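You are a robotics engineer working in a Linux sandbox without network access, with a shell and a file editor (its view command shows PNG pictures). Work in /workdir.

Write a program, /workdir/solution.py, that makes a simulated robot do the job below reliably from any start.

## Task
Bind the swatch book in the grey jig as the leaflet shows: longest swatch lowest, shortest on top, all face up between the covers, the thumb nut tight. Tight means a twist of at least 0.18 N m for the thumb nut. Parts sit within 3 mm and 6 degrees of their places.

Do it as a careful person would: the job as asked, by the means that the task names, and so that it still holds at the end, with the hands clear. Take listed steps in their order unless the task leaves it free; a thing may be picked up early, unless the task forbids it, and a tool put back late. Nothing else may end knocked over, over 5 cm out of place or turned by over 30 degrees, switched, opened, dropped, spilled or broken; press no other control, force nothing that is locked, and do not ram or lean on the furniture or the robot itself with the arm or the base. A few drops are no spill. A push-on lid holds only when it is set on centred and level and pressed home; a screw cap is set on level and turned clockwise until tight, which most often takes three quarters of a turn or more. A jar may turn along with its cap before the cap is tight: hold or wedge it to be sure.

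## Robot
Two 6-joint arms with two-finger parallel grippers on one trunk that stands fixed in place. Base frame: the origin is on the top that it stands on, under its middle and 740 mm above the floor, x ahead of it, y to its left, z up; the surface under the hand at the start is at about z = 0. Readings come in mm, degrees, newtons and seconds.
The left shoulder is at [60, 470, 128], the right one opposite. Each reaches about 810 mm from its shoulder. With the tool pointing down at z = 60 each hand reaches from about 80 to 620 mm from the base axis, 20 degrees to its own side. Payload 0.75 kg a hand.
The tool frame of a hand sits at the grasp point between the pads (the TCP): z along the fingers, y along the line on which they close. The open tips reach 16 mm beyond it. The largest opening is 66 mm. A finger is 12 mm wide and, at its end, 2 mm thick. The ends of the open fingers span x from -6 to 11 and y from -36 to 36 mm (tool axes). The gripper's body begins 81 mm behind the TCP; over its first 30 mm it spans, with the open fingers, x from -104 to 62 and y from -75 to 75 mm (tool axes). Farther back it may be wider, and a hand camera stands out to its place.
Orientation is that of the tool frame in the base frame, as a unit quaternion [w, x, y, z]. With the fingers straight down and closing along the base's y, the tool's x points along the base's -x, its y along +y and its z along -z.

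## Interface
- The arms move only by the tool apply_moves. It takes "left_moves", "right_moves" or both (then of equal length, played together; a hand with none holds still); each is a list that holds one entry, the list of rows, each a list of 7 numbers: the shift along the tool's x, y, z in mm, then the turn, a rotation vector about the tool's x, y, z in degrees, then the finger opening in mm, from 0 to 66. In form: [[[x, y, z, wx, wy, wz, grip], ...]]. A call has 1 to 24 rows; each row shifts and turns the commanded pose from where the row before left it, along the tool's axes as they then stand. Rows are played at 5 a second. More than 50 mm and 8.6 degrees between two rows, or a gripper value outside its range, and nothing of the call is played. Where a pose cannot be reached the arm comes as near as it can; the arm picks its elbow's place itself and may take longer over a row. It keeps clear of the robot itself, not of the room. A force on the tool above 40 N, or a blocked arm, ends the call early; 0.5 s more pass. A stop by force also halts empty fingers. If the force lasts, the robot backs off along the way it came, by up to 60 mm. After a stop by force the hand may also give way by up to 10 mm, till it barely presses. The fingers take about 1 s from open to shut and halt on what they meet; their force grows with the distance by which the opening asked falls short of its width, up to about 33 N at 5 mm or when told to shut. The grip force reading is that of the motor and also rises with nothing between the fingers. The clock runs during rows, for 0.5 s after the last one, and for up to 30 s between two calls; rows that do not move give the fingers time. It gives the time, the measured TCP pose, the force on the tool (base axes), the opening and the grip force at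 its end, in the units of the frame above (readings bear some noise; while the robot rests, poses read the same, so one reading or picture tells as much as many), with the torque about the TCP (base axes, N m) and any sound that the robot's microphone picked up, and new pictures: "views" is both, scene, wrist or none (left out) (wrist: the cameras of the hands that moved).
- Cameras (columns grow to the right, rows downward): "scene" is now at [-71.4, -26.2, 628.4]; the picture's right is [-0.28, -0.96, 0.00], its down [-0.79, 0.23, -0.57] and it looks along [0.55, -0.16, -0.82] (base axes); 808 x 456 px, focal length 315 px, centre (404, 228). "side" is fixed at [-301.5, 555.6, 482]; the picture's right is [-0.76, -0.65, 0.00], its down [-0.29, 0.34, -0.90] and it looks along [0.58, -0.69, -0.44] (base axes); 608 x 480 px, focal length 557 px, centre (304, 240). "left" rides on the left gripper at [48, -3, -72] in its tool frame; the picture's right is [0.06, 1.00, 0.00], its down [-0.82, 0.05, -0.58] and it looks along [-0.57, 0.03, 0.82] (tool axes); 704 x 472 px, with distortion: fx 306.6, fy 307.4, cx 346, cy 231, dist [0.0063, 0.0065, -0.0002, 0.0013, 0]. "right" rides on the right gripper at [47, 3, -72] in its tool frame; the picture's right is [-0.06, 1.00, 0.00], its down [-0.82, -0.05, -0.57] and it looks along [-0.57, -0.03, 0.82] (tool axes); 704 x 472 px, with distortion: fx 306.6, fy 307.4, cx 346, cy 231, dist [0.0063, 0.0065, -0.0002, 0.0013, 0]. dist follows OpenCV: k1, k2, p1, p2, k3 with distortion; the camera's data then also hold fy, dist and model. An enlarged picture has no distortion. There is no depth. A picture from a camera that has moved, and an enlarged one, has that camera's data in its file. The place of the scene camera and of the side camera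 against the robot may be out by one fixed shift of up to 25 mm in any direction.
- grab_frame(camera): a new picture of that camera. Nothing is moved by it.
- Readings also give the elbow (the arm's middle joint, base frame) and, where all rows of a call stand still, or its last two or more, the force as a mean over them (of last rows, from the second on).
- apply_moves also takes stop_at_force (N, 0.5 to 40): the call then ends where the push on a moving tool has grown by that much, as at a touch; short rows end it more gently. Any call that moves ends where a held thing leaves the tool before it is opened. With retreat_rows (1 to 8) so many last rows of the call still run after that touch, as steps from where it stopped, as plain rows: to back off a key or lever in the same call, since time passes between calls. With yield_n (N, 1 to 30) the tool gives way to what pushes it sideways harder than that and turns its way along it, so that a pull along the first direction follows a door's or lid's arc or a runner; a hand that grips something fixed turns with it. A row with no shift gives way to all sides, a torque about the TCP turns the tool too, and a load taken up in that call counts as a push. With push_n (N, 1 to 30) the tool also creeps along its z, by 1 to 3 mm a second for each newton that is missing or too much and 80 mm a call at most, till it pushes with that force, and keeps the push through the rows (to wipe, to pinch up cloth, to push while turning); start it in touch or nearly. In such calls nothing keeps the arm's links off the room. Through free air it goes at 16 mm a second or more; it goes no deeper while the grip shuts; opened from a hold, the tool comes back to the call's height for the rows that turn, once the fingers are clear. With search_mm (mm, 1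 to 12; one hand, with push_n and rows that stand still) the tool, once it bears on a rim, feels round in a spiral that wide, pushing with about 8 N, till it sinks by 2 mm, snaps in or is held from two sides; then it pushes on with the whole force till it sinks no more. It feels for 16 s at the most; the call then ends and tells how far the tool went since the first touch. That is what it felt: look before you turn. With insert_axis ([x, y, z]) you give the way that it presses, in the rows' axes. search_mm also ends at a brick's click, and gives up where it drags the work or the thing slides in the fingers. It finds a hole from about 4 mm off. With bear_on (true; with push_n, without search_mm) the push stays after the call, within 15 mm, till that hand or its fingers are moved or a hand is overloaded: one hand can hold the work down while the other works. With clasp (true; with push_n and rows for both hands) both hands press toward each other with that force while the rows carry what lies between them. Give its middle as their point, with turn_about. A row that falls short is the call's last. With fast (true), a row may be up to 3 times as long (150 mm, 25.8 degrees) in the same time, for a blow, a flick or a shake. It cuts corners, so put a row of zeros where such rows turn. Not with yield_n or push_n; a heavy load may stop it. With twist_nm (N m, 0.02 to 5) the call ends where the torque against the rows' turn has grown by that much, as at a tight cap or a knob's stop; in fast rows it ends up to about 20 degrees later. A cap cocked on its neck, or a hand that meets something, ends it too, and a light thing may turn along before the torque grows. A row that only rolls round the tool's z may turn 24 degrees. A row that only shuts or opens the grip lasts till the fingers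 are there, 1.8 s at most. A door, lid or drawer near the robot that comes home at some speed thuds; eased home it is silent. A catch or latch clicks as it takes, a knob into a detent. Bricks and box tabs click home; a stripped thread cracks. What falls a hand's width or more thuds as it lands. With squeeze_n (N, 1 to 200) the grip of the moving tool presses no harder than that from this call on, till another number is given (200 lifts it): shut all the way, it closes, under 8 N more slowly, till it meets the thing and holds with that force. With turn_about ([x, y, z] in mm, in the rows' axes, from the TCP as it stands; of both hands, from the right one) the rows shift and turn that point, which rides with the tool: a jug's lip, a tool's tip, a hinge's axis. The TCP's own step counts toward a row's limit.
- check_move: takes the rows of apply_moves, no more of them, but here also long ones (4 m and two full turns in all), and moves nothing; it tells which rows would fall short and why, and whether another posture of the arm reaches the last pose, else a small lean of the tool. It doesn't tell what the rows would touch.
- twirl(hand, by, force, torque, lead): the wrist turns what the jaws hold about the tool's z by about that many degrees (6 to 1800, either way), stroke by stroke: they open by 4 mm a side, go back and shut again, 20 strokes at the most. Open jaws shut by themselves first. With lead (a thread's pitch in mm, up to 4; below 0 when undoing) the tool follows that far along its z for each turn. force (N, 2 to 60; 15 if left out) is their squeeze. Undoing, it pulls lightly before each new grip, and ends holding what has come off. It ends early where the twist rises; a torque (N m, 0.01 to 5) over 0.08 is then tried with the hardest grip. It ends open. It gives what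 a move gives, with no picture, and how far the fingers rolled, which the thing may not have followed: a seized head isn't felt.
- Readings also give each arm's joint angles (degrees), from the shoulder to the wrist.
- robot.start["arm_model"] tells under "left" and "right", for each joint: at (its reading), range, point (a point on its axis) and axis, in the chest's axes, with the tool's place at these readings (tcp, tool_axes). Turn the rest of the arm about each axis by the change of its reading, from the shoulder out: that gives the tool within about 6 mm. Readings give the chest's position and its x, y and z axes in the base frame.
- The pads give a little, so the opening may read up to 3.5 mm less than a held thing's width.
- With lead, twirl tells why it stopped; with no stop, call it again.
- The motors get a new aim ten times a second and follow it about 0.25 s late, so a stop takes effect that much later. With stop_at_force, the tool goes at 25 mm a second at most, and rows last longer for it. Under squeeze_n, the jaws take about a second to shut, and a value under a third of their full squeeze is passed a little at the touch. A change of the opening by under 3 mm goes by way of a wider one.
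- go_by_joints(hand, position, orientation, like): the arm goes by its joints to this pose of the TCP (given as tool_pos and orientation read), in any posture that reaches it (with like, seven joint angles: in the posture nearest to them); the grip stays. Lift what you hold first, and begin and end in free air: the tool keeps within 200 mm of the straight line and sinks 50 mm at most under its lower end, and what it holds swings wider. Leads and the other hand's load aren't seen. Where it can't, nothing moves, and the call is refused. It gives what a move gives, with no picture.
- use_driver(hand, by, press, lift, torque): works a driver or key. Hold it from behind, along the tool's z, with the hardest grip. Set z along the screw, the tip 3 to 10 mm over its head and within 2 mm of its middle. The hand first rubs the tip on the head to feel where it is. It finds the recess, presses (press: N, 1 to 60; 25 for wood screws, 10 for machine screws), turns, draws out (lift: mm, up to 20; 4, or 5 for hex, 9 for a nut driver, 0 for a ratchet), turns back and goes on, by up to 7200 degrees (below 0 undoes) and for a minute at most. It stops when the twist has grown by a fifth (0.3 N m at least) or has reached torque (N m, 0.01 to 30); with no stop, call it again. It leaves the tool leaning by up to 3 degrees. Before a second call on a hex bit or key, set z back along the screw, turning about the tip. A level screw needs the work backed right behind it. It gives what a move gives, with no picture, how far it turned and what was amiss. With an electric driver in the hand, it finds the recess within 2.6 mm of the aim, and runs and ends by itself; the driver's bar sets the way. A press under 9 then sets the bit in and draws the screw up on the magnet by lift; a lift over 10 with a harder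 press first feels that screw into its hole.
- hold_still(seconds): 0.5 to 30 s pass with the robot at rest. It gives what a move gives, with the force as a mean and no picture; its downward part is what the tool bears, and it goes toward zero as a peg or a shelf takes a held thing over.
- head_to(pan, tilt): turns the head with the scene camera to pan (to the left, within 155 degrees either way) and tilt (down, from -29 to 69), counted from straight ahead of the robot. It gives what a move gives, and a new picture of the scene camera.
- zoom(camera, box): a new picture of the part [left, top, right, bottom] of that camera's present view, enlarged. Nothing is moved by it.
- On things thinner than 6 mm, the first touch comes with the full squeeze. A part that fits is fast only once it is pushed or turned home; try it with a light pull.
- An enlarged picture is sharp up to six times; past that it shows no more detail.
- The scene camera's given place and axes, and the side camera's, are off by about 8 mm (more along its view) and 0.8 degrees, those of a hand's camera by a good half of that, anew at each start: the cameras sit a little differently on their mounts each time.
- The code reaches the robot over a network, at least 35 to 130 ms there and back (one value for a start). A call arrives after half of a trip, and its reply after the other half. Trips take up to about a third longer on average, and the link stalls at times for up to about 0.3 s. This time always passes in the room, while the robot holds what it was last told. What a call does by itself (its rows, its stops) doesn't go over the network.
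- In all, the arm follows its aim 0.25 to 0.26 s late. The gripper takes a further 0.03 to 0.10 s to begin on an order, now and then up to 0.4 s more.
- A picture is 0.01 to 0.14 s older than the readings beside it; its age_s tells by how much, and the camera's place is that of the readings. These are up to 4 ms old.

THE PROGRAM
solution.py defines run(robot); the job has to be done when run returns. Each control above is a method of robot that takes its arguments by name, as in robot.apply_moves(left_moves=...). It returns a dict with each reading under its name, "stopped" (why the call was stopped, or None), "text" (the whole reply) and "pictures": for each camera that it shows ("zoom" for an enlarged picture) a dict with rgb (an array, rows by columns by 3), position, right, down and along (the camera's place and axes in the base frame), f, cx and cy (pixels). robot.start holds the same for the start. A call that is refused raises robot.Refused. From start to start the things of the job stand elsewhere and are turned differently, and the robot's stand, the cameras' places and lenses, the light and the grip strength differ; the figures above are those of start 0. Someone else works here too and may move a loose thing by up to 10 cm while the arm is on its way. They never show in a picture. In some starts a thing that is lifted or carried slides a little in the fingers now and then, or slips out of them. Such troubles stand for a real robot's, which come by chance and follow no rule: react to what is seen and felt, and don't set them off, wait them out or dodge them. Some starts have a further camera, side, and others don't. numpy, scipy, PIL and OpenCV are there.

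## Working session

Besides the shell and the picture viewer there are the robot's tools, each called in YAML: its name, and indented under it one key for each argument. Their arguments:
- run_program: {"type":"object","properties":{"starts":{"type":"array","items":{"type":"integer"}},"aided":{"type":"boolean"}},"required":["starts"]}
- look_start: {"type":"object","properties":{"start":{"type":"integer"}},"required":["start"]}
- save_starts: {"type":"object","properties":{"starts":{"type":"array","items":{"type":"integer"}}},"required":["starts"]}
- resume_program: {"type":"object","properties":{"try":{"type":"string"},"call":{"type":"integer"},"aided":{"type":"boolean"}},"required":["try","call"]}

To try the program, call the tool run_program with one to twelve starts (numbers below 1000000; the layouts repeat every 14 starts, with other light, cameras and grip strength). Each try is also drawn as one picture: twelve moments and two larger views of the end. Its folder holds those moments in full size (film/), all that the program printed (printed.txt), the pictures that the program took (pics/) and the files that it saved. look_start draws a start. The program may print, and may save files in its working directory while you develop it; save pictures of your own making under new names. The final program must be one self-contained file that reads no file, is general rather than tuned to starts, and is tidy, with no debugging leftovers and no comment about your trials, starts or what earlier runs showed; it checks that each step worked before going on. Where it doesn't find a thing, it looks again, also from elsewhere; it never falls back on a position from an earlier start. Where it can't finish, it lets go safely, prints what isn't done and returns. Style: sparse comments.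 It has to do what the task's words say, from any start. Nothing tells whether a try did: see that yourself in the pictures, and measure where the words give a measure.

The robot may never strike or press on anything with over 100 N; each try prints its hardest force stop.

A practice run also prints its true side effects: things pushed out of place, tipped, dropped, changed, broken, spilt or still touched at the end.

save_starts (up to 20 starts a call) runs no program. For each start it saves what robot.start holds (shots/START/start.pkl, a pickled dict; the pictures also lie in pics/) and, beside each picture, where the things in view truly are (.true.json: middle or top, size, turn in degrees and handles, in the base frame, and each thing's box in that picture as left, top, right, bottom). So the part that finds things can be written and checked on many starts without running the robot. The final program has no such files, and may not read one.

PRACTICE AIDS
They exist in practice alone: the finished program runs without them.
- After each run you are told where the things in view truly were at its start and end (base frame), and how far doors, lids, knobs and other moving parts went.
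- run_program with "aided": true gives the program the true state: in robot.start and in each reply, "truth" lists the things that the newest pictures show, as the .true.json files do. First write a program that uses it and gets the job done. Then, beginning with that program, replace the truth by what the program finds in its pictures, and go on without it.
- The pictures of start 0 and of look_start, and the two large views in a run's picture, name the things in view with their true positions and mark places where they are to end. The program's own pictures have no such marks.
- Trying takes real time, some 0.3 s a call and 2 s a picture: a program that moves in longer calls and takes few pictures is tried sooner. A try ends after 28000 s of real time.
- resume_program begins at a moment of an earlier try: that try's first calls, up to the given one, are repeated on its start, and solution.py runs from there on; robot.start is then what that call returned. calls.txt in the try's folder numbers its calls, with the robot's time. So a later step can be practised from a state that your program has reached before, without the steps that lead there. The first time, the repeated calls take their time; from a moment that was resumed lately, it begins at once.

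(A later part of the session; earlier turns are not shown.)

run_program:
  starts: [1,2,3,4,6,8,9,10,11,12]
  aided: true

```text
start 1: the program ran to its end; ended at 1022 s after 652 calls; force stops 0; side effects: none; picture: runs/032_start1/film.png
truly, at the start (base frame, mm): back cover middle [456.0, 215.0, 43.0], turned -25.0 degrees; grey swatch middle [255.0, -198.0, 18.0], turned -108.0 degrees; blue swatch middle [237.0, 327.0, 18.0], turned -101.0 degrees; green swatch middle [211.0, 158.0, 18.0], turned -101.0 degrees; yellow swatch middle [219.0, -365.0, 18.0], turned -108.0 degrees; orange swatch middle [270.0, 407.0, 18.0], turned -101.0 degrees; pink swatch middle [310.0, -126.0, 18.0], turned -108.0 degrees; purple swatch middle [262.0, -290.0, 18.0], turned -108.0 degrees; white swatch middle [257.0, 236.0, 18.0], turned -101.0 degrees; front cover middle [435.0, -200.0, 19.0], turned 167.0 degrees; thumb nut middle [501.0, -196.0, 8.0], turned -80.0 degrees; card rest middle [229.0, 285.0, 8.0], turned -101.0 degrees; card rest middle [456.0, 215.0, 8.0], turned -25.0 degrees; card rest middle [241.0, -238.0, 8.0], turned -108.0 degrees; card rest middle [435.0, -200.0, 8.0], turned 167.0 degrees; leaflet middle [644.0, -35.0, 133.0], turned -90.0 degrees
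truly, at the end (base frame, mm): back cover middle [298.0, 4.0, 47.0], turned -93.0 degrees; grey swatch middle [303.0, 4.0, 27.0], turned -93.0 degrees; blue swatch middle [308.0, 3.0, 31.0], turned -93.0 degrees; green swatch middle [314.0, 3.0, 35.0], turned -93.0 degrees; yellow swatch middle [320.0, 3.0, 40.0], turned -93.0 degrees; orange swatch middle [326.0, 3.0, 44.0], turned -93.0 degrees; pink swatch middle [332.0, 2.0, 48.0], turned -93.0 degrees; purple swatch middle [339.0, 1.0, 52.0], turned -92.0 degrees; white swatch middle [344.0, 0.0, 56.0], turned -90.0 degrees; front cover middle [351.0, 0.0, 61.0], turned -90.0 degrees; thumb nut middle [375.0, 0.0, 71.0], turned -54.0 degrees; card rest middle [229.0, 285.0, 8.0], turned -101.0 degrees; card rest middle [241.0, -238.0, 8.0], turned -108.0 degrees; card rest middle [434.0, -200.0, 8.0], turned 167.0 degrees; rolled sock middle [322.0, 535.0, 22.0], turned -23.0 degrees; rolled sock middle [250.0, 535.0, 22.0], turned -90.0 degrees
Trying again: the right camera does not show the jig
Trying again: the right camera does not show the jig
Not done: the right camera does not show the jig. Still to be fitted: nothing.

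start 2: the program ran to its end; ended at 1177 s after 764 calls; force stops 0; side effects: none; picture: runs/032_start2/film.png
truly, at the start (base frame, mm): back cover middle [488.0, 282.0, 38.0], turned 1.0 degrees; grey swatch middle [227.0, -164.0, 18.0], turned -78.0 degrees; blue swatch middle [277.0, 330.0, 18.0], turned -110.0 degrees; green swatch middle [224.0, 169.0, 18.0], turned -110.0 degrees; yellow swatch middle [279.0, -327.0, 18.0], turned -78.0 degrees; orange swatch middle [323.0, 404.0, 18.0], turned -110.0 degrees; pink swatch middle [240.0, -75.0, 18.0], turned -78.0 degrees; purple swatch middle [280.0, -240.0, 18.0], turned -78.0 degrees; white swatch middle [282.0, 238.0, 18.0], turned -110.0 degrees; front cover middle [428.0, -61.0, 19.0], turned -171.0 degrees; thumb nut middle [426.0, -209.0, 8.0], turned -13.0 degrees; card rest middle [262.0, 291.0, 8.0], turned -110.0 degrees; card rest middle [454.0, 269.0, 8.0], turned -1.0 degrees; card rest middle [428.0, -61.0, 8.0], turned -171.0 degrees; card rest middle [236.0, -206.0, 8.0], turned -78.0 degrees; leaflet middle [620.0, 162.0, 133.0], turned -91.0 degrees
truly, at the end (base frame, mm): back cover middle [297.0, 56.0, 49.0], turned -93.0 degrees; grey swatch middle [301.0, 54.0, 29.0], turned -94.0 degrees; blue swatch middle [307.0, 54.0, 33.0], turned -94.0 degrees; green swatch middle [314.0, 54.0, 37.0], turned -94.0 degrees; yellow swatch middle [320.0, 53.0, 41.0], turned -93.0 degrees; orange swatch middle [325.0, 53.0, 45.0], turned -93.0 degrees; pink swatch middle [331.0, 52.0, 49.0], turned -93.0 degrees; purple swatch middle [338.0, 51.0, 53.0], turned -92.0 degrees; white swatch middle [343.0, 51.0, 57.0], turned -91.0 degrees; front cover middle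 [351.0, 51.0, 62.0], turned -91.0 degrees; thumb nut middle [374.0, 52.0, 71.0], turned 147.0 degrees; card rest middle [262.0, 291.0, 8.0], turned -110.0 degrees; card rest middle [236.0, -206.0, 8.0], turned -78.0 degrees; card rest middle [453.0, 269.0, 8.0], turned -1.0 degrees; rolled sock middle [322.0, 585.0, 22.0], turned -23.0 degrees; rolled sock middle [250.0, 585.0, 22.0], turned -90.0 degrees
Trying again: the 152 mm swatch is not where it was
Trying again: the left camera does not show the jig
Trying again: the left camera does not show the jig
Not done: the left camera does not show the jig. Still to be fitted: nothing.

start 3: the program ran to its end; ended at 991 s after 652 calls; force stops 0; side effects: none; picture: runs/032_start3/film.png
truly, at the start (base frame, mm): back cover middle [453.0, 165.0, 43.0], turned 0.0 degrees; grey swatch middle [289.0, -230.0, 18.0], turned -96.0 degrees; blue swatch middle [255.0, 295.0, 18.0], turned -75.0 degrees; green swatch middle [305.0, 132.0, 18.0], turned -75.0 degrees; yellow swatch middle [288.0, -401.0, 18.0], turned -96.0 degrees; orange swatch middle [251.0, 382.0, 18.0], turned -75.0 degrees; pink swatch middle [328.0, -149.0, 18.0], turned -96.0 degrees; purple swatch middle [316.0, -318.0, 18.0], turned -96.0 degrees; white swatch middle [312.0, 222.0, 18.0], turned -75.0 degrees; front cover middle [444.0, -172.0, 19.0], turned -163.0 degrees; thumb nut middle [484.0, -252.0, 8.0], turned 87.0 degrees; card rest middle [285.0, -272.0, 8.0], turned -96.0 degrees; card rest middle [453.0, 165.0, 8.0], turned 0.0 degrees; card rest middle [444.0, -172.0, 8.0], turned -163.0 degrees; card rest middle [266.0, 254.0, 8.0], turned -75.0 degrees; leaflet middle [629.0, 49.0, 133.0], turned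 -84.0 degrees
truly, at the end (base frame, mm): back cover middle [298.0, 0.0, 47.0], turned -90.0 degrees; grey swatch middle [302.0, 0.0, 27.0], turned -90.0 degrees; blue swatch middle [308.0, 0.0, 31.0], turned -91.0 degrees; green swatch middle [315.0, 0.0, 35.0], turned -91.0 degrees; yellow swatch middle [321.0, 0.0, 40.0], turned -91.0 degrees; orange swatch middle [326.0, 0.0, 44.0], turned -91.0 degrees; pink swatch middle [333.0, 0.0, 48.0], turned -91.0 degrees; purple swatch middle [338.0, 0.0, 52.0], turned -91.0 degrees; white swatch middle [344.0, 0.0, 56.0], turned -91.0 degrees; front cover middle [351.0, 0.0, 61.0], turned -92.0 degrees; thumb nut middle [375.0, -1.0, 71.0], turned 129.0 degrees; card rest middle [285.0, -272.0, 8.0], turned -96.0 degrees; card rest middle [266.0, 254.0, 8.0], turned -75.0 degrees; rolled sock middle [322.0, 535.0, 22.0], turned -23.0 degrees; rolled sock middle [250.0, 535.0, 22.0], turned -90.0 degrees; rolled sock middle [394.0, 535.0, 22.0], turned 44.0 degrees
The swatch book is bound.

start 4: the program ran to its end; ended at 1096 s after 704 calls; force stops 0; side effects: none; picture: runs/032_start4/film.png
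truly, at the start (base frame, mm): back cover middle [409.0, 121.0, 43.0], turned 4.0 degrees; grey swatch middle [244.0, -279.0, 18.0], turned -93.0 degrees; blue swatch middle [206.0, 235.0, 18.0], turned -67.0 degrees; green swatch middle [276.0, 80.0, 18.0], turned -67.0 degrees; yellow swatch middle [255.0, -450.0, 18.0], turned -93.0 degrees; orange swatch middle [190.0, 320.0, 18.0], turned -67.0 degrees; pink swatch middle [278.0, -195.0, 18.0], turned -93.0 degrees; purple swatch middle [276.0, -365.0, 18.0], turned -93.0 degrees; white swatch middle [271.0, 170.0, 18.0], turned -67.0 degrees; front cover middle [453.0, -240.0, 19.0], turned -170.0 degrees; thumb nut middle [468.0, -334.0, 8.0], turned -98.0 degrees; card rest middle [409.0, 121.0, 8.0], turned 4.0 degrees; card rest middle [242.0, -321.0, 8.0], turned -93.0 degrees; card rest middle [222.0, 196.0, 8.0], turned -67.0 degrees; card rest middle [453.0, -240.0, 8.0], turned -170.0 degrees; leaflet middle [640.0, 11.0, 133.0], turned -89.0 degrees
truly, at the end (base frame, mm): back cover middle [298.0, -51.0, 47.0], turned -90.0 degrees; grey swatch middle [304.0, -50.0, 27.0], turned -90.0 degrees; blue swatch middle [309.0, -50.0, 31.0], turned -90.0 degrees; green swatch middle [315.0, -50.0, 35.0], turned -90.0 degrees; yellow swatch middle [322.0, -50.0, 40.0], turned -90.0 degrees; orange swatch middle [327.0, -50.0, 44.0], turned -90.0 degrees; pink swatch middle [333.0, -50.0, 48.0], turned -89.0 degrees; purple swatch middle [339.0, -51.0, 52.0], turned -88.0 degrees; white swatch middle [345.0, -51.0, 56.0], turned -88.0 degrees; front cover middle [352.0, -50.0, 61.0], turned -88.0 degrees; thumb nut middle [375.0, -50.0, 71.0], turned -142.0 degrees; card rest middle [242.0, -321.0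, 8.0], turned -93.0 degrees; rolled sock middle [322.0, 485.0, 22.0], turned -23.0 degrees; rolled sock middle [250.0, 485.0, 22.0], turned -90.0 degrees; card rest middle [222.0, 195.0, 8.0], turned -68.0 degrees; rolled sock middle [394.0, 485.0, 22.0], turned 44.0 degrees
The swatch book is bound.

start 6: the program ran to its end; ended at 844 s after 609 calls; force stops 0; side effects: none; picture: runs/032_start6/film.png
truly, at the start (base frame, mm): back cover middle [384.0, 255.0, 43.0], turned -3.0 degrees; grey swatch middle [241.0, -181.0, 18.0], turned -70.0 degrees; blue swatch middle [253.0, 342.0, 18.0], turned -90.0 degrees; green swatch middle [258.0, 172.0, 18.0], turned -90.0 degrees; yellow swatch middle [317.0, -334.0, 18.0], turned -70.0 degrees; orange swatch middle [271.0, 427.0, 18.0], turned -90.0 degrees; pink swatch middle [239.0, -91.0, 18.0], turned -70.0 degrees; purple swatch middle [304.0, -248.0, 18.0], turned -70.0 degrees; white swatch middle [288.0, 257.0, 18.0], turned -90.0 degrees; front cover middle [461.0, -59.0, 19.0], turned -172.0 degrees; thumb nut middle [467.0, -248.0, 8.0], turned -80.0 degrees; card rest middle [461.0, -59.0, 8.0], turned -172.0 degrees; card rest middle [384.0, 255.0, 8.0], turned -3.0 degrees; card rest middle [253.0, 299.0, 8.0], turned -90.0 degrees; card rest middle [255.0, -220.0, 8.0], turned -70.0 degrees; leaflet middle [636.0, 107.0, 133.0], turned -96.0 degrees
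truly, at the end (base frame, mm): back cover middle [297.0, 49.0, 47.0], turned -89.0 degrees; grey swatch middle [302.0, 49.0, 27.0], turned -89.0 degrees; blue swatch middle [308.0, 49.0, 31.0], turned -89.0 degrees; green swatch middle [314.0, 49.0, 35.0], turned -90.0 degrees; yellow swatch middle [320.0, 49.0, 39.0], turned -90.0 degrees; orange swatch middle [325.0, 52.0, 43.0], turned -91.0 degrees; pink swatch middle [331.0, 52.0, 48.0], turned -92.0 degrees; purple swatch middle [337.0, 52.0, 52.0], turned -92.0 degrees; white swatch middle [344.0, 52.0, 56.0], turned -93.0 degrees; front cover middle [351.0, 51.0, 61.0], turned -93.0 degrees; thumb nut middle [467.0, -248.0, 8.0], turned -80.0 degrees; card rest middle [253.0, 299.0, 8.0], turned -90.0 degrees; card rest middle [255.0, -220.0, 8.0], turned -70.0 degrees; card rest middle [384.0, 256.0, 8.0], turned -3.0 degrees; rolled sock middle [250.0, 585.0, 22.0], turned -90.0 degrees; rolled sock middle [322.0, 585.0, 22.0], turned -23.0 degrees
Trying again: the fingers missed the back cover
Trying again: the book does not show in the jig
Trying again: the left camera does not show the jig
Not done: the left camera does not show the jig. Still to be fitted: thumb nut.

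start 8: the program ran to its end; ended at 850 s after 601 calls; force stops 3, the hardest at 51 N; side effects: none; picture: runs/032_start8/film.png
truly, at the start (base frame, mm): back cover middle [425.0, 150.0, 43.0], turned 11.0 degrees; grey swatch middle [271.0, -327.0, 18.0], turned -83.0 degrees; blue swatch middle [269.0, 221.0, 18.0], turned -97.0 degrees; green swatch middle [255.0, 51.0, 18.0], turned -97.0 degrees; yellow swatch middle [309.0, -494.0, 18.0], turned -83.0 degrees; orange swatch middle [297.0, 303.0, 18.0], turned -97.0 degrees; pink swatch middle [291.0, -239.0, 18.0], turned -83.0 degrees; purple swatch middle [317.0, -407.0, 18.0], turned -83.0 degrees; white swatch middle [295.0, 132.0, 18.0], turned -97.0 degrees; front cover middle [429.0, -233.0, 19.0], turned -175.0 degrees; thumb nut middle [421.0, -360.0, 8.0], turned 74.0 degrees; card rest middle [425.0, 150.0, 8.0], turned 11.0 degrees; card rest middle [264.0, 178.0, 8.0], turned -97.0 degrees; card rest middle [276.0, -369.0, 8.0], turned -83.0 degrees; card rest middle [429.0, -233.0, 8.0], turned -175.0 degrees; leaflet middle [620.0, -132.0, 133.0], turned -94.0 degrees
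truly, at the end (base frame, mm): back cover middle [297.0, -101.0, 47.0], turned -90.0 degrees; grey swatch middle [301.0, -100.0, 27.0], turned -91.0 degrees; blue swatch middle [307.0, -99.0, 31.0], turned -92.0 degrees; green swatch middle [313.0, -97.0, 35.0], turned -93.0 degrees; yellow swatch middle [320.0, -98.0, 39.0], turned -92.0 degrees; orange swatch middle [326.0, -99.0, 43.0], turned -92.0 degrees; pink swatch middle [331.0, -99.0, 48.0], turned -92.0 degrees; purple swatch middle [337.0, -100.0, 52.0], turned -90.0 degrees; white swatch middle [344.0, -100.0, 56.0], turned -90.0 degrees; front cover middle [350.0, -99.0, 61.0], turned -91.0 degrees; thumb nut middle [421.0, -360.0, 8.0], turned 74.0 degrees; card rest middle [428.0, -234.0, 8.0], turned -175.0 degrees; leaflet middle [620.0, -132.0, 133.0], turned -94.0 degrees; rolled sock middle [322.0, 435.0, 22.0], turned -23.0 degrees; rolled sock middle [250.0, 435.0, 22.0], turned -90.0 degrees; rolled sock middle [394.0, 435.0, 22.0], turned 44.0 degrees
Trying again: the fingers missed the back cover
Trying again: the front cover is not where it was
Trying again: the front cover is not where it was
Trying again: the right hand cannot reach there
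Trying again: the right camera does not show the jig
Trying again: the right hand met something: stopped in row 6 (right hand): the force on the tool passed its limit at 51 N (the readings are from after the stop); the commanded pose is now the measured one
Trying again: the right hand cannot reach there
^^^^^^^^^^^^^^^^^^^^^^^^^^
  File "solution.py", line 1343, in print
    if PRINTS[0] == 7: raise RuntimeError('too many')
                       ^^^^^^^^^^^^^^^^^^^^^^^^^^^^^^
RuntimeError: too many

start 9: the program ran to its end; ended at 225 s after 136 calls; force stops 0; side effects: none; picture: runs/032_start9/film.png
truly, at the start (base frame, mm): back cover middle [466.0, 265.0, 43.0], turned 3.0 degrees; grey swatch middle [228.0, -143.0, 18.0], turned -109.0 degrees; blue swatch middle [320.0, 344.0, 18.0], turned -91.0 degrees; green swatch middle [323.0, 174.0, 18.0], turned -91.0 degrees; yellow swatch middle [189.0, -310.0, 18.0], turned -109.0 degrees; orange swatch middle [339.0, 429.0, 18.0], turned -91.0 degrees; pink swatch middle [284.0, -73.0, 18.0], turned -109.0 degrees; purple swatch middle [234.0, -235.0, 18.0], turned -109.0 degrees; white swatch middle [355.0, 259.0, 18.0], turned -91.0 degrees; front cover middle [450.0, -6.0, 19.0], turned -168.0 degrees; thumb nut middle [497.0, -225.0, 8.0], turned -66.0 degrees; card rest middle [319.0, 302.0, 8.0], turned -91.0 degrees; card rest middle [466.0, 265.0, 8.0], turned 3.0 degrees; card rest middle [450.0, -6.0, 8.0], turned -168.0 degrees; card rest middle [214.0, -183.0, 8.0], turned -109.0 degrees; leaflet middle [654.0, 35.0, 133.0], turned -93.0 degrees
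truly, at the end (base frame, mm): back cover middle [299.0, 49.0, 47.0], turned -90.0 degrees; grey swatch middle [228.0, -143.0, 18.0], turned -109.0 degrees; blue swatch middle [320.0, 344.0, 18.0], turned -91.0 degrees; green swatch middle [323.0, 174.0, 18.0], turned -91.0 degrees; yellow swatch middle [189.0, -310.0, 18.0], turned -109.0 degrees; orange swatch middle [339.0, 429.0, 18.0], turned -91.0 degrees; pink swatch middle [284.0, -73.0, 18.0], turned -109.0 degrees; purple swatch middle [234.0, -235.0, 18.0], turned -109.0 degrees; white swatch middle [355.0, 259.0, 18.0], turned -91.0 degrees; front cover middle [450.0, -6.0, 19.0], turned -168.0 degrees; thumb nut middle [497.0, -225.0, 8.0], turned -66.0 degrees; card rest middle [450.0, -6.0, 8.0], turned -168.0 degrees; card rest middle [319.0, 302.0, 8.0], turned -91.0 degrees; card rest middle [214.0, -183.0, 8.0], turned -109.0 degrees; card rest middle [465.0, 265.0, 8.0], turned 3.0 degrees; leaflet middle [654.0, 35.0, 133.0], turned -93.0 degrees
Trying again: the fingers missed the back cover
Trying again: the left hand cannot reach there
Trying again: the back cover is not where it was
Trying again: the fingers missed the back cover
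Trying again: the back cover is not where it was
Trying again: the fingers missed the back cover
Trying again: the fingers missed the back cover
^^^^^^^^^^^^^^^^^^^^^^^^^^
  File "solution.py", line 1343, in print
    if PRINTS[0] == 7: raise RuntimeError('too many')
                       ^^^^^^^^^^^^^^^^^^^^^^^^^^^^^^
RuntimeError: too many

start 10: the program ran to its end; ended at 1124 s after 724 calls; force stops 0; side effects: none; picture: runs/032_start10/film.png
truly, at the start (base frame, mm): back cover middle [458.0, 149.0, 43.0], turned 2.0 degrees; grey swatch middle [254.0, -276.0, 18.0], turned -78.0 degrees; blue swatch middle [209.0, 259.0, 18.0], turned -72.0 degrees; green swatch middle [268.0, 99.0, 18.0], turned -72.0 degrees; yellow swatch middle [306.0, -439.0, 18.0], turned -78.0 degrees; orange swatch middle [199.0, 345.0, 18.0], turned -72.0 degrees; pink swatch middle [266.0, -187.0, 18.0], turned -78.0 degrees; purple swatch middle [306.0, -352.0, 18.0], turned -78.0 degrees; white swatch middle [270.0, 189.0, 18.0], turned -72.0 degrees; front cover middle [488.0, -241.0, 19.0], turned -162.0 degrees; thumb nut middle [432.0, -360.0, 8.0], turned -32.0 degrees; card rest middle [263.0, -318.0, 8.0], turned -78.0 degrees; card rest middle [488.0, -241.0, 8.0], turned -162.0 degrees; card rest middle [458.0, 149.0, 8.0], turned 2.0 degrees; leaflet middle [632.0, 58.0, 133.0], turned -98.0 degrees; card rest middle [222.0, 218.0, 8.0], turned -72.0 degrees
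truly, at the end (base frame, mm): back cover middle [297.0, -52.0, 47.0], turned -89.0 degrees; grey swatch middle [301.0, -52.0, 27.0], turned -89.0 degrees; blue swatch middle [307.0, -51.0, 31.0], turned -89.0 degrees; green swatch middle [313.0, -51.0, 35.0], turned -89.0 degrees; yellow swatch middle [320.0, -51.0, 40.0], turned -89.0 degrees; orange swatch middle [326.0, -52.0, 44.0], turned -89.0 degrees; pink swatch middle [331.0, -51.0, 48.0], turned -89.0 degrees; purple swatch middle [338.0, -51.0, 52.0], turned -89.0 degrees; white swatch middle [343.0, -51.0, 56.0], turned -89.0 degrees; front cover middle [351.0, -51.0, 61.0], turned -89.0 degrees; thumb nut middle [374.0, -51.0, 71.0], turned 1.0 degrees; card rest middle [263.0, -318.0, 8.0], turned -78.0 degrees; rolled sock middle [322.0, 485.0, 22.0], turned -23.0 degrees; card rest middle [222.0, 218.0, 8.0], turned -72.0 degrees; rolled sock middle [250.0, 485.0, 22.0], turned -90.0 degrees; rolled sock middle [394.0, 485.0, 22.0], turned 44.0 degrees
Trying again: the left hand met something: stopped in row 6 (left hand): the held thing left the tool; the commanded pose is now the measured one
Trying again: this is not the 176 mm swatch
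Trying again: the book does not show in the jig
Trying again: the right camera does not show the jig
Not done: the right camera does not show the jig. Still to be fitted: nothing.

start 11: the program ran to its end; ended at 806 s after 582 calls; force stops 0; side effects: none; picture: runs/032_start11/film.png
truly, at the start (base frame, mm): back cover middle [398.0, 329.0, 43.0], turned 9.0 degrees; grey swatch middle [202.0, -171.0, 18.0], turned -111.0 degrees; blue swatch middle [234.0, 317.0, 18.0], turned -101.0 degrees; green swatch middle [206.0, 149.0, 18.0], turned -101.0 degrees; yellow swatch middle [158.0, -336.0, 18.0], turned -111.0 degrees; orange swatch middle [268.0, 396.0, 18.0], turned -101.0 degrees; pink swatch middle [260.0, -102.0, 18.0], turned -111.0 degrees; purple swatch middle [205.0, -263.0, 18.0], turned -111.0 degrees; white swatch middle [253.0, 226.0, 18.0], turned -101.0 degrees; front cover middle [401.0, -138.0, 19.0], turned -177.0 degrees; thumb nut middle [473.0, -154.0, 8.0], turned 167.0 degrees; card rest middle [401.0, -138.0, 8.0], turned -177.0 degrees; card rest middle [226.0, 275.0, 8.0], turned -101.0 degrees; card rest middle [186.0, -211.0, 8.0], turned -111.0 degrees; card rest middle [398.0, 329.0, 8.0], turned 9.0 degrees; leaflet middle [641.0, 63.0, 133.0], turned -91.0 degrees
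truly, at the end (base frame, mm): back cover middle [297.0, 48.0, 47.0], turned -89.0 degrees; grey swatch middle [302.0, 49.0, 27.0], turned -90.0 degrees; blue swatch middle [307.0, 48.0, 31.0], turned -89.0 degrees; green swatch middle [314.0, 47.0, 35.0], turned -87.0 degrees; yellow swatch middle [319.0, 46.0, 39.0], turned -86.0 degrees; orange swatch middle [325.0, 47.0, 44.0], turned -86.0 degrees; pink swatch middle [331.0, 48.0, 48.0], turned -88.0 degrees; purple swatch middle [337.0, 50.0, 52.0], turned -90.0 degrees; white swatch middle [343.0, 49.0, 56.0], turned -88.0 degrees; front cover middle [401.0, -138.0, 19.0], turned -177.0 degrees; thumb nut middle [473.0, -154.0, 8.0], turned 167.0 degrees; card rest middle [401.0, -138.0, 8.0], turned -177.0 degrees; card rest middle [225.0, 275.0, 8.0], turned -101.0 degrees; card rest middle [186.0, -211.0, 8.0], turned -111.0 degrees; leaflet middle [641.0, 63.0, 133.0], turned -91.0 degrees; card rest middle [397.0, 329.0, 8.0], turned 9.0 degrees
Trying again: the left hand met something: stopped in row 6 (left hand): the held thing left the tool; the commanded pose is now the measured one
Trying again: the back cover is not where it was
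Trying again: the back cover is not where it was
Trying again: the fingers missed the back cover
Trying again: the back cover is not where it was
Trying again: the 92 mm swatch is not where it was
Trying again: the 92 mm swatch is not where it was
^^^^^^^^^^^^^^^^^^^^^^^^^^
  File "solution.py", line 1343, in print
    if PRINTS[0] == 7: raise RuntimeError('too many')
                       ^^^^^^^^^^^^^^^^^^^^^^^^^^^^^^
RuntimeError: too many

start 12: the program ran to its end; ended at 949 s after 631 calls; force stops 0; side effects: none; picture: runs/032_start12/film.png
truly, at the start (base frame, mm): back cover middle [451.0, 117.0, 43.0], turned 18.0 degrees; grey swatch middle [237.0, -342.0, 18.0], turned -74.0 degrees; blue swatch middle [268.0, 192.0, 18.0], turned -90.0 degrees; green swatch middle [275.0, 22.0, 18.0], turned -90.0 degrees; yellow swatch middle [302.0, -500.0, 18.0], turned -74.0 degrees; orange swatch middle [286.0, 277.0, 18.0], turned -90.0 degrees; pink swatch middle [242.0, -252.0, 18.0], turned -74.0 degrees; purple swatch middle [296.0, -413.0, 18.0], turned -74.0 degrees; white swatch middle [304.0, 107.0, 18.0], turned -90.0 degrees; front cover middle [441.0, -192.0, 19.0], turned -173.0 degrees; thumb nut middle [410.0, -373.0, 8.0], turned -21.0 degrees; card rest middle [268.0, 149.0, 8.0], turned -90.0 degrees; card rest middle [451.0, 117.0, 8.0], turned 18.0 degrees; card rest middle [249.0, -382.0, 8.0], turned -74.0 degrees; card rest middle [441.0, -192.0, 8.0], turned -173.0 degrees; leaflet middle [641.0, -163.0, 133.0], turned -91.0 degrees
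truly, at the end (base frame, mm): back cover middle [297.0, -100.0, 47.0], turned -90.0 degrees; grey swatch middle [301.0, -101.0, 27.0], turned -89.0 degrees; blue swatch middle [308.0, -101.0, 31.0], turned -89.0 degrees; green swatch middle [313.0, -102.0, 35.0], turned -89.0 degrees; yellow swatch middle [319.0, -102.0, 39.0], turned -89.0 degrees; orange swatch middle [325.0, -102.0, 43.0], turned -89.0 degrees; pink swatch middle [331.0, -102.0, 48.0], turned -89.0 degrees; purple swatch middle [337.0, -102.0, 52.0], turned -89.0 degrees; white swatch middle [343.0, -101.0, 56.0], turned -89.0 degrees; front cover middle [350.0, -101.0, 61.0], turned -90.0 degrees; thumb nut middle [410.0, -373.0, 8.0], turned -21.0 degrees; card rest middle [249.0, -382.0, 8.0], turned -74.0 degrees; rolled sock middle [322.0, 435.0, 22.0], turned -23.0 degrees; rolled sock middle [250.0, 435.0, 22.0], turned -90.0 degrees; rolled sock middle [394.0, 435.0, 22.0], turned 44.0 degrees; rolled face cloth middle [322.0, 510.0, 29.0], turned 178.0 degrees
Trying again: the right camera does not show the jig
Trying again: the right camera does not show the jig
Not done: the right camera does not show the jig. Still to be fitted: thumb nut.
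```

```bash
cd /workdir; ls runs | tail -20; wc -l dev/src/*.py dev/h.py; cat dev/src/a_geom.py dev/src/b_vision.py
```

```text
029_start8
029_start9
030_start10
030_start12
030_start2
030_start4
031_start11
032_start1
032_start10
032_start11
032_start12
032_start2
032_start3
032_start4
032_start6
032_start8
032_start9
jigfits.pkl
jigs.pkl
jigviews.pkl
   72 dev/src/a_geom.py
  205 dev/src/b_vision.py
  165 dev/src/c_things.py
  207 dev/src/d_arm.py
  113 dev/src/e_survey.py
  120 dev/src/f_hand.py
  450 dev/src/g_job.py
  112 dev/h.py
 1444 total
"""Binds the swatch book: back cover into the jig, swatches from the longest up, front cover, thumb nut."""
import copy
from contextlib import suppress
from itertools import product

import cv2
import numpy as np
from scipy.spatial.transform import Rotation


class Trouble(Exception):
    """A step that did not work out."""


# Poses are 4x4 matrices, lengths are in mm and angles in degrees.

def frame(R=np.eye(3), p=(0, 0, 0)):
    T = np.eye(4)
    T[:3, :3], T[:3, 3] = R, p
    return T


def turn(vector):
    return Rotation.from_rotvec(np.asarray(vector, float), degrees=True).as_matrix()


def twist(step):
    return frame(turn(step[3:]), step[:3])


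def untwist(T):
    return np.r_[T[:3, 3], Rotation.from_matrix(T[:3, :3]).as_rotvec(degrees=True)]


def shift(x=0, y=0, z=0, yaw=0):
    return twist([x, y, z, 0, 0, yaw])


def inv(T):
    return frame(T[:3, :3].T, -T[:3, :3].T @ T[:3, 3])


def act(T, points):
    return np.asarray(points, float) @ T[:3, :3].T + T[:3, 3]


def norm(v):
    return np.linalg.norm(v, axis=-1)


def unit(v):
    return v / np.maximum(norm(v), 1e-9)[..., None]


def square(M):
    u, _, vt = np.linalg.svd(M)
    return u @ vt


def yaw_of(T):
    return np.degrees(np.arctan2(T[1, 0], T[0, 0]))


def tilt_of(T):
    return np.degrees(np.arccos(np.clip(T[2, 2], -1, 1)))


def levelled(T):
    return frame(turn(unit(np.cross(T[:3, 2], [0, 0, 1])) * tilt_of(T)) @ T[:3, :3], T[:3, 3])


DOWN = frame(np.diag([-1.0, 1.0, -1.0]))


class Shot:
    """A picture, its camera, and the pixels that are known to show something in the way."""

    def __init__(self, picture, pose=None):
        axes = np.column_stack([picture['right'], picture['down'], picture['along']])
        self.pose = frame(square(axes), picture['position']) if pose is None else pose
        self.rgb = picture['rgb'].astype(np.float32)
        self.f = np.array([picture['f'], picture.get('fy', picture['f'])])
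        self.centre = np.array([picture['cx'], picture['cy']]) - 0.5
        self.dist = picture.get('dist', [0] * 5)
        self.clear = np.zeros(self.rgb.shape[:2], np.uint8)
        self.clear[3:-3, 3:-3] = 1
        self.foreign = None

    def project(self, points):
        """Pixels of points given in the camera's frame."""
        depth = np.maximum(points[..., 2], 1e-2)
        x, y = np.clip(points[..., 0] / depth, -4, 4), np.clip(points[..., 1] / depth, -4, 4)
        k1, k2, p1, p2, _ = self.dist
        r2 = x * x + y * y
        k = 1 + r2 * (k1 + r2 * k2)
        return np.stack([x * k + 2 * p1 * x * y + p2 * (r2 + 2 * x * x),
                         y * k + 2 * p2 * x * y + p1 * (r2 + 2 * y * y)], -1) * self.f + self.centre

    def pixels(self, T, points):
        return self.project(act(inv(self.pose) @ T, points))

    def hide(self, T, points, margin=3):
        hull = cv2.convexHull(np.round(self.pixels(T, points)).astype(np.int32))
        cv2.fillConvexPoly(self.clear, hull, 0)
        cv2.polylines(self.clear, [hull], True, 0, 2 * margin + 1)

    def shows(self, uv):
        return sample(self.clear, uv, cv2.INTER_NEAREST) > 0

    def colour(self, T, points):
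        uv = self.pixels(T, points)
        uv = uv[self.shows(uv)]
        return np.median(sample(self.rgb, uv), axis=0) if len(uv) else np.zeros(3)

    def vivid(self):
        """A copy in which hue counts for much more than brightness, so that shadows fade."""
        shot, grey = copy.copy(self), self.rgb.mean(2, keepdims=True)
        shot.rgb = 100 + 0.3 * grey + 3 * cv2.GaussianBlur(self.rgb - grey, (0, 0), 0.7)
        return shot

    def keyed(self, T, points, shades=(1,)):
        """A copy that rates each pixel from 0 to 1 by how foreign it is to the colours common at these points."""
        shot, uv = copy.copy(self), self.pixels(T, points)
        uv = uv[self.shows(uv)]
        if len(uv) > 50:
            smooth = cv2.GaussianBlur(self.rgb, (0, 0), 0.8)
            cv2.setRNGSeed(0)
            _, labels, centres = cv2.kmeans(sample(smooth, uv), 10, None, (cv2.TERM_CRITERIA_MAX_ITER, 12, 0), 1,
                                            cv2.KMEANS_PP_CENTERS)
            common = centres[np.bincount(labels[:, 0], minlength=10) > 0.025 * len(uv)]
            common = [*common, *(shade * min(common, key=norm) for shade in shades[1:])]
            apart = np.min([((smooth - c) ** 2).sum(2) - 0.75 * ((smooth - c) @ unit(c)) ** 2 for c in common], axis=0)
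            shot.foreign = (apart / (apart + 15 ** 2)).astype(np.float32)
        return shot


def sample(image, uv, method=cv2.INTER_LINEAR):
    grid = uv.reshape(len(uv), -1, 2).astype(np.float32)
    return cv2.remap(image, grid, None, method).reshape(uv.shape[:-1] + image.shape[2:])


# A shape maps the eye's place to points on its outline, their tangents and the part each belongs to.
# Outlines run anticlockwise round the material.

def trace(corners, spacing):
    """Evenly spaced points and tangents along a polyline."""
    corners = np.asarray(corners, float)
    legs = np.diff(corners, axis=0)
    marks = np.r_[0, np.cumsum(norm(legs))]
    count = max(int(marks[-1] / spacing), 1)
    run = (np.arange(count) + 0.5) * marks[-1] / count
    leg = np.searchsorted(marks, run) - 1
    return corners[leg] + unit(legs[leg]) * (run - marks[leg])[:, None], unit(legs[leg])


def block(xs, ys, zs):
    return np.array([[x, y, z] for x in xs for y in ys for z in zs], float)


def circle(radius, z, count=32):
    angle = np.arange(count) * 2 * np.pi / count
    return np.c_[radius * np.cos(angle), radius * np.sin(angle), np.full(count, z)]


def silhouette(solids, eye, spacing):
    """The outline of a union of convex solids seen from above."""
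    def flat(points):
        return ((points[:, :2] - eye[:2]) / np.maximum(eye[2] - points[:, 2:], 1)).astype(np.float32)

    hulls = [s[cv2.convexHull(flat(s), returnPoints=False)[:, 0]] for s in solids]
    pieces = []
    for index, hull in enumerate(hulls):
        points, tangents = trace(np.vstack([hull, hull[:1]]), spacing)
        free = np.ones(len(points), bool)
        for other in hulls[:index] + hulls[index + 1:]:
            free &= [cv2.pointPolygonTest(flat(other), tuple(map(float, p)), True) < -0.005 for p in flat(points)]
        pieces.append((points[free], tangents[free], np.full(free.sum(), index)))
    return tuple(np.concatenate(column) for column in zip(*pieces))


class Outline:
    """A shape at a pose as one shot sees it, with how its edges move when the pose changes."""

    def __init__(self, shot, T, shape):
        self.to_camera = inv(shot.pose) @ T
        self.points, tangents, self.parts = shape(inv(self.to_camera)[:3, 3])
        self.uv = shot.pixels(T, self.points)
        self.along = unit(shot.pixels(T, self.points + 0.1 * tangents) - self.uv)
        self.out = np.c_[-self.along[:, 1], self.along[:, 0]]
        self.scale = shot.f[0] / np.maximum(act(self.to_camera, self.points)[:, 2], 20)
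        self.slopes = np.stack([((shot.pixels(T @ twist(0.05 * e), self.points) - self.uv) * self.out).sum(1) / 0.05
                                for e in np.eye(6)], 1)
        self.seen = shot.shows(self.uv)


def contrast(inside, outside, seen):
    """How well an outline parts one even colour from its surroundings."""
    if inside.ndim == 2:
        return outside - inside
    own = ((inside * seen[..., None]).sum(1, keepdims=True) / (seen.sum(1)[:, None, None] + 1e-3)).astype(np.float32)
    near, far = norm(inside - own), norm(outside - own)
    return far / (far + 20) - near / (near + 20)


def crispness(inside, outside, seen):
    """How sharply the colour changes across an outline. Brightness counts little, so shadows do not."""
    change = norm((inside - outside) @ np.float32([[0.35, 1, 0], [0.35, -1, 1], [0.35, 0, -1]]))
    return change / (change + 25)


def search(shot, T, shape, spread, gaps=(5, 4, 3, 2, 1.4, 1), count=2500, rate=contrast, pinned=False):
    """Evolves poses round T toward the best rated one, comparing the picture at ever smaller gaps from the outline.
    If pinned, the height varies along the line of sight, so that the origin keeps its place in the picture."""
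    rng, spread = np.random.default_rng(0), np.array(spread, float) + 1e-3
    outline, eye, basis = Outline(shot, T, shape), act(inv(T), shot.pose[:3, 3]), np.eye(6)
    basis[2, :2] = pinned * eye[:2] / eye[2]
    rows = outline.slopes[outline.seen] @ basis.T / outline.scale[outline.seen, None]
    if len(rows) < 10:
        return T
    steps = rng.normal(size=(2 * count, 6)) * spread
    for gap in gaps:
        image = cv2.GaussianBlur(shot.rgb if shot.foreign is None else shot.foreign, (0, 0),
                                 0.35 * gap * np.median(outline.scale[outline.seen]))
        turned = np.einsum('hij,pj->hpi', turn(steps[:, 3:]), outline.points, optimize=True) + (steps @ basis)[:, None, :3]
        uv, reach = shot.project(act(outline.to_camera, turned)), outline.out * (gap * outline.scale)[:, None]
        seen = shot.shows(uv - reach) & shot.shows(uv + reach)
        rating = rate(sample(image, uv - reach), sample(image, uv + reach), seen)
        merit = (rating * seen).sum(1) / (seen.sum(1) + 0.15 * seen.shape[1])
        best = steps[np.argsort(0.004 * ((steps / spread) ** 2).sum(1) - merit)[:50]]
        scatter = np.linalg.inv(rows.T @ rows / len(rows) / (0.25 * gap) ** 2 + np.diag(4 / spread ** 2))
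        steps = np.vstack([best, best[rng.integers(50, size=count)] + rng.multivariate_normal([0] * 6, scatter, count)])
    return T @ twist(best[0] @ basis)


def edge_offsets(shot, outline, reach):
    """How far outward the picture's edge lies from each outline point, in pixels, and whether there is one."""
    across = np.arange(-reach - 3, reach + 3.1, 0.5)
    line = outline.uv[:, None] + across[:, None] * outline.out[:, None]
    colours = np.mean([sample(shot.rgb, line + k * outline.along[:, None]) for k in (-1.5, -0.5, 0.5, 1.5)], axis=0)
    strength = np.zeros(colours.shape[:2])
    strength[:, 2:-2] = norm(colours[:, 4:] + colours[:, 3:-1] - colours[:, 1:-3] - colours[:, :-4]) / 2
    peak = (strength >= np.roll(strength, 1, 1)) & (strength > np.roll(strength, -1, 1)) & (np.abs(across) <= reach)
    rank = peak * np.sqrt(strength) * np.exp(-0.5 * (across / reach) ** 2)
    if shot.foreign is not None:
        foreign = sample(shot.foreign, line)
        rank[:, 5:-5] *= 0.1 + np.maximum(foreign[:, 10:] - foreign[:, :-10], 0)
    rows, at = np.arange(len(line)), np.clip(rank.argmax(1), 1, len(across) - 2)
    before, top, after = (strength[rows, at + k] for k in (-1, 0, 1))
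    offsets = across[at] + 0.25 * (before - after) / np.minimum(before - 2 * top + after, -1e-6)
    return offsets, peak[rows, at] & (top > 7) & shot.shows(line[rows, at])


class Fit:
    """The pose that lays a shape's outline on the picture's edges, staying within about spread of a guess."""

    def __init__(self, shot, guess, shape, spread, start=None):
        stiffness = np.diag(1 / (np.array(spread, float) + 1e-3) ** 2)
        self.shot, self.pose = shot, guess if start is None else start
        for reach in (5, 3, 2) if shot.foreign is None else (9, 5, 3, 2):
            self.outline = outline = Outline(shot, self.pose, shape)
            offsets, found = edge_offsets(shot, outline, reach)
            J, drift, step = outline.slopes, untwist(inv(guess) @ self.pose), np.zeros(6)
            for cut in np.geomspace(reach + 1, 1.2, 6):
                weight = found * np.clip(1 - ((offsets - J @ step) / cut) ** 2, 0, 1) ** 2
                step = np.linalg.solve(J.T @ (weight[:, None] * J) + stiffness,
                                       J.T @ (weight * offsets) - stiffness @ drift)
            self.pose = self.pose @ twist(step)
        self.offsets, self.hits = offsets - J @ step, weight > 0.1

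    def support(self, *parts):
        """The share of the outline in view that has an edge under it."""
        chosen = self.outline.seen & (np.isin(self.outline.parts, parts) if parts else True)
        return (self.hits & chosen).sum() / max(chosen.sum(), 5)


def locate(shot, guess, shape, spread, **options):
    return Fit(shot, guess, shape, spread, search(shot, guess, shape, spread, **options))
```

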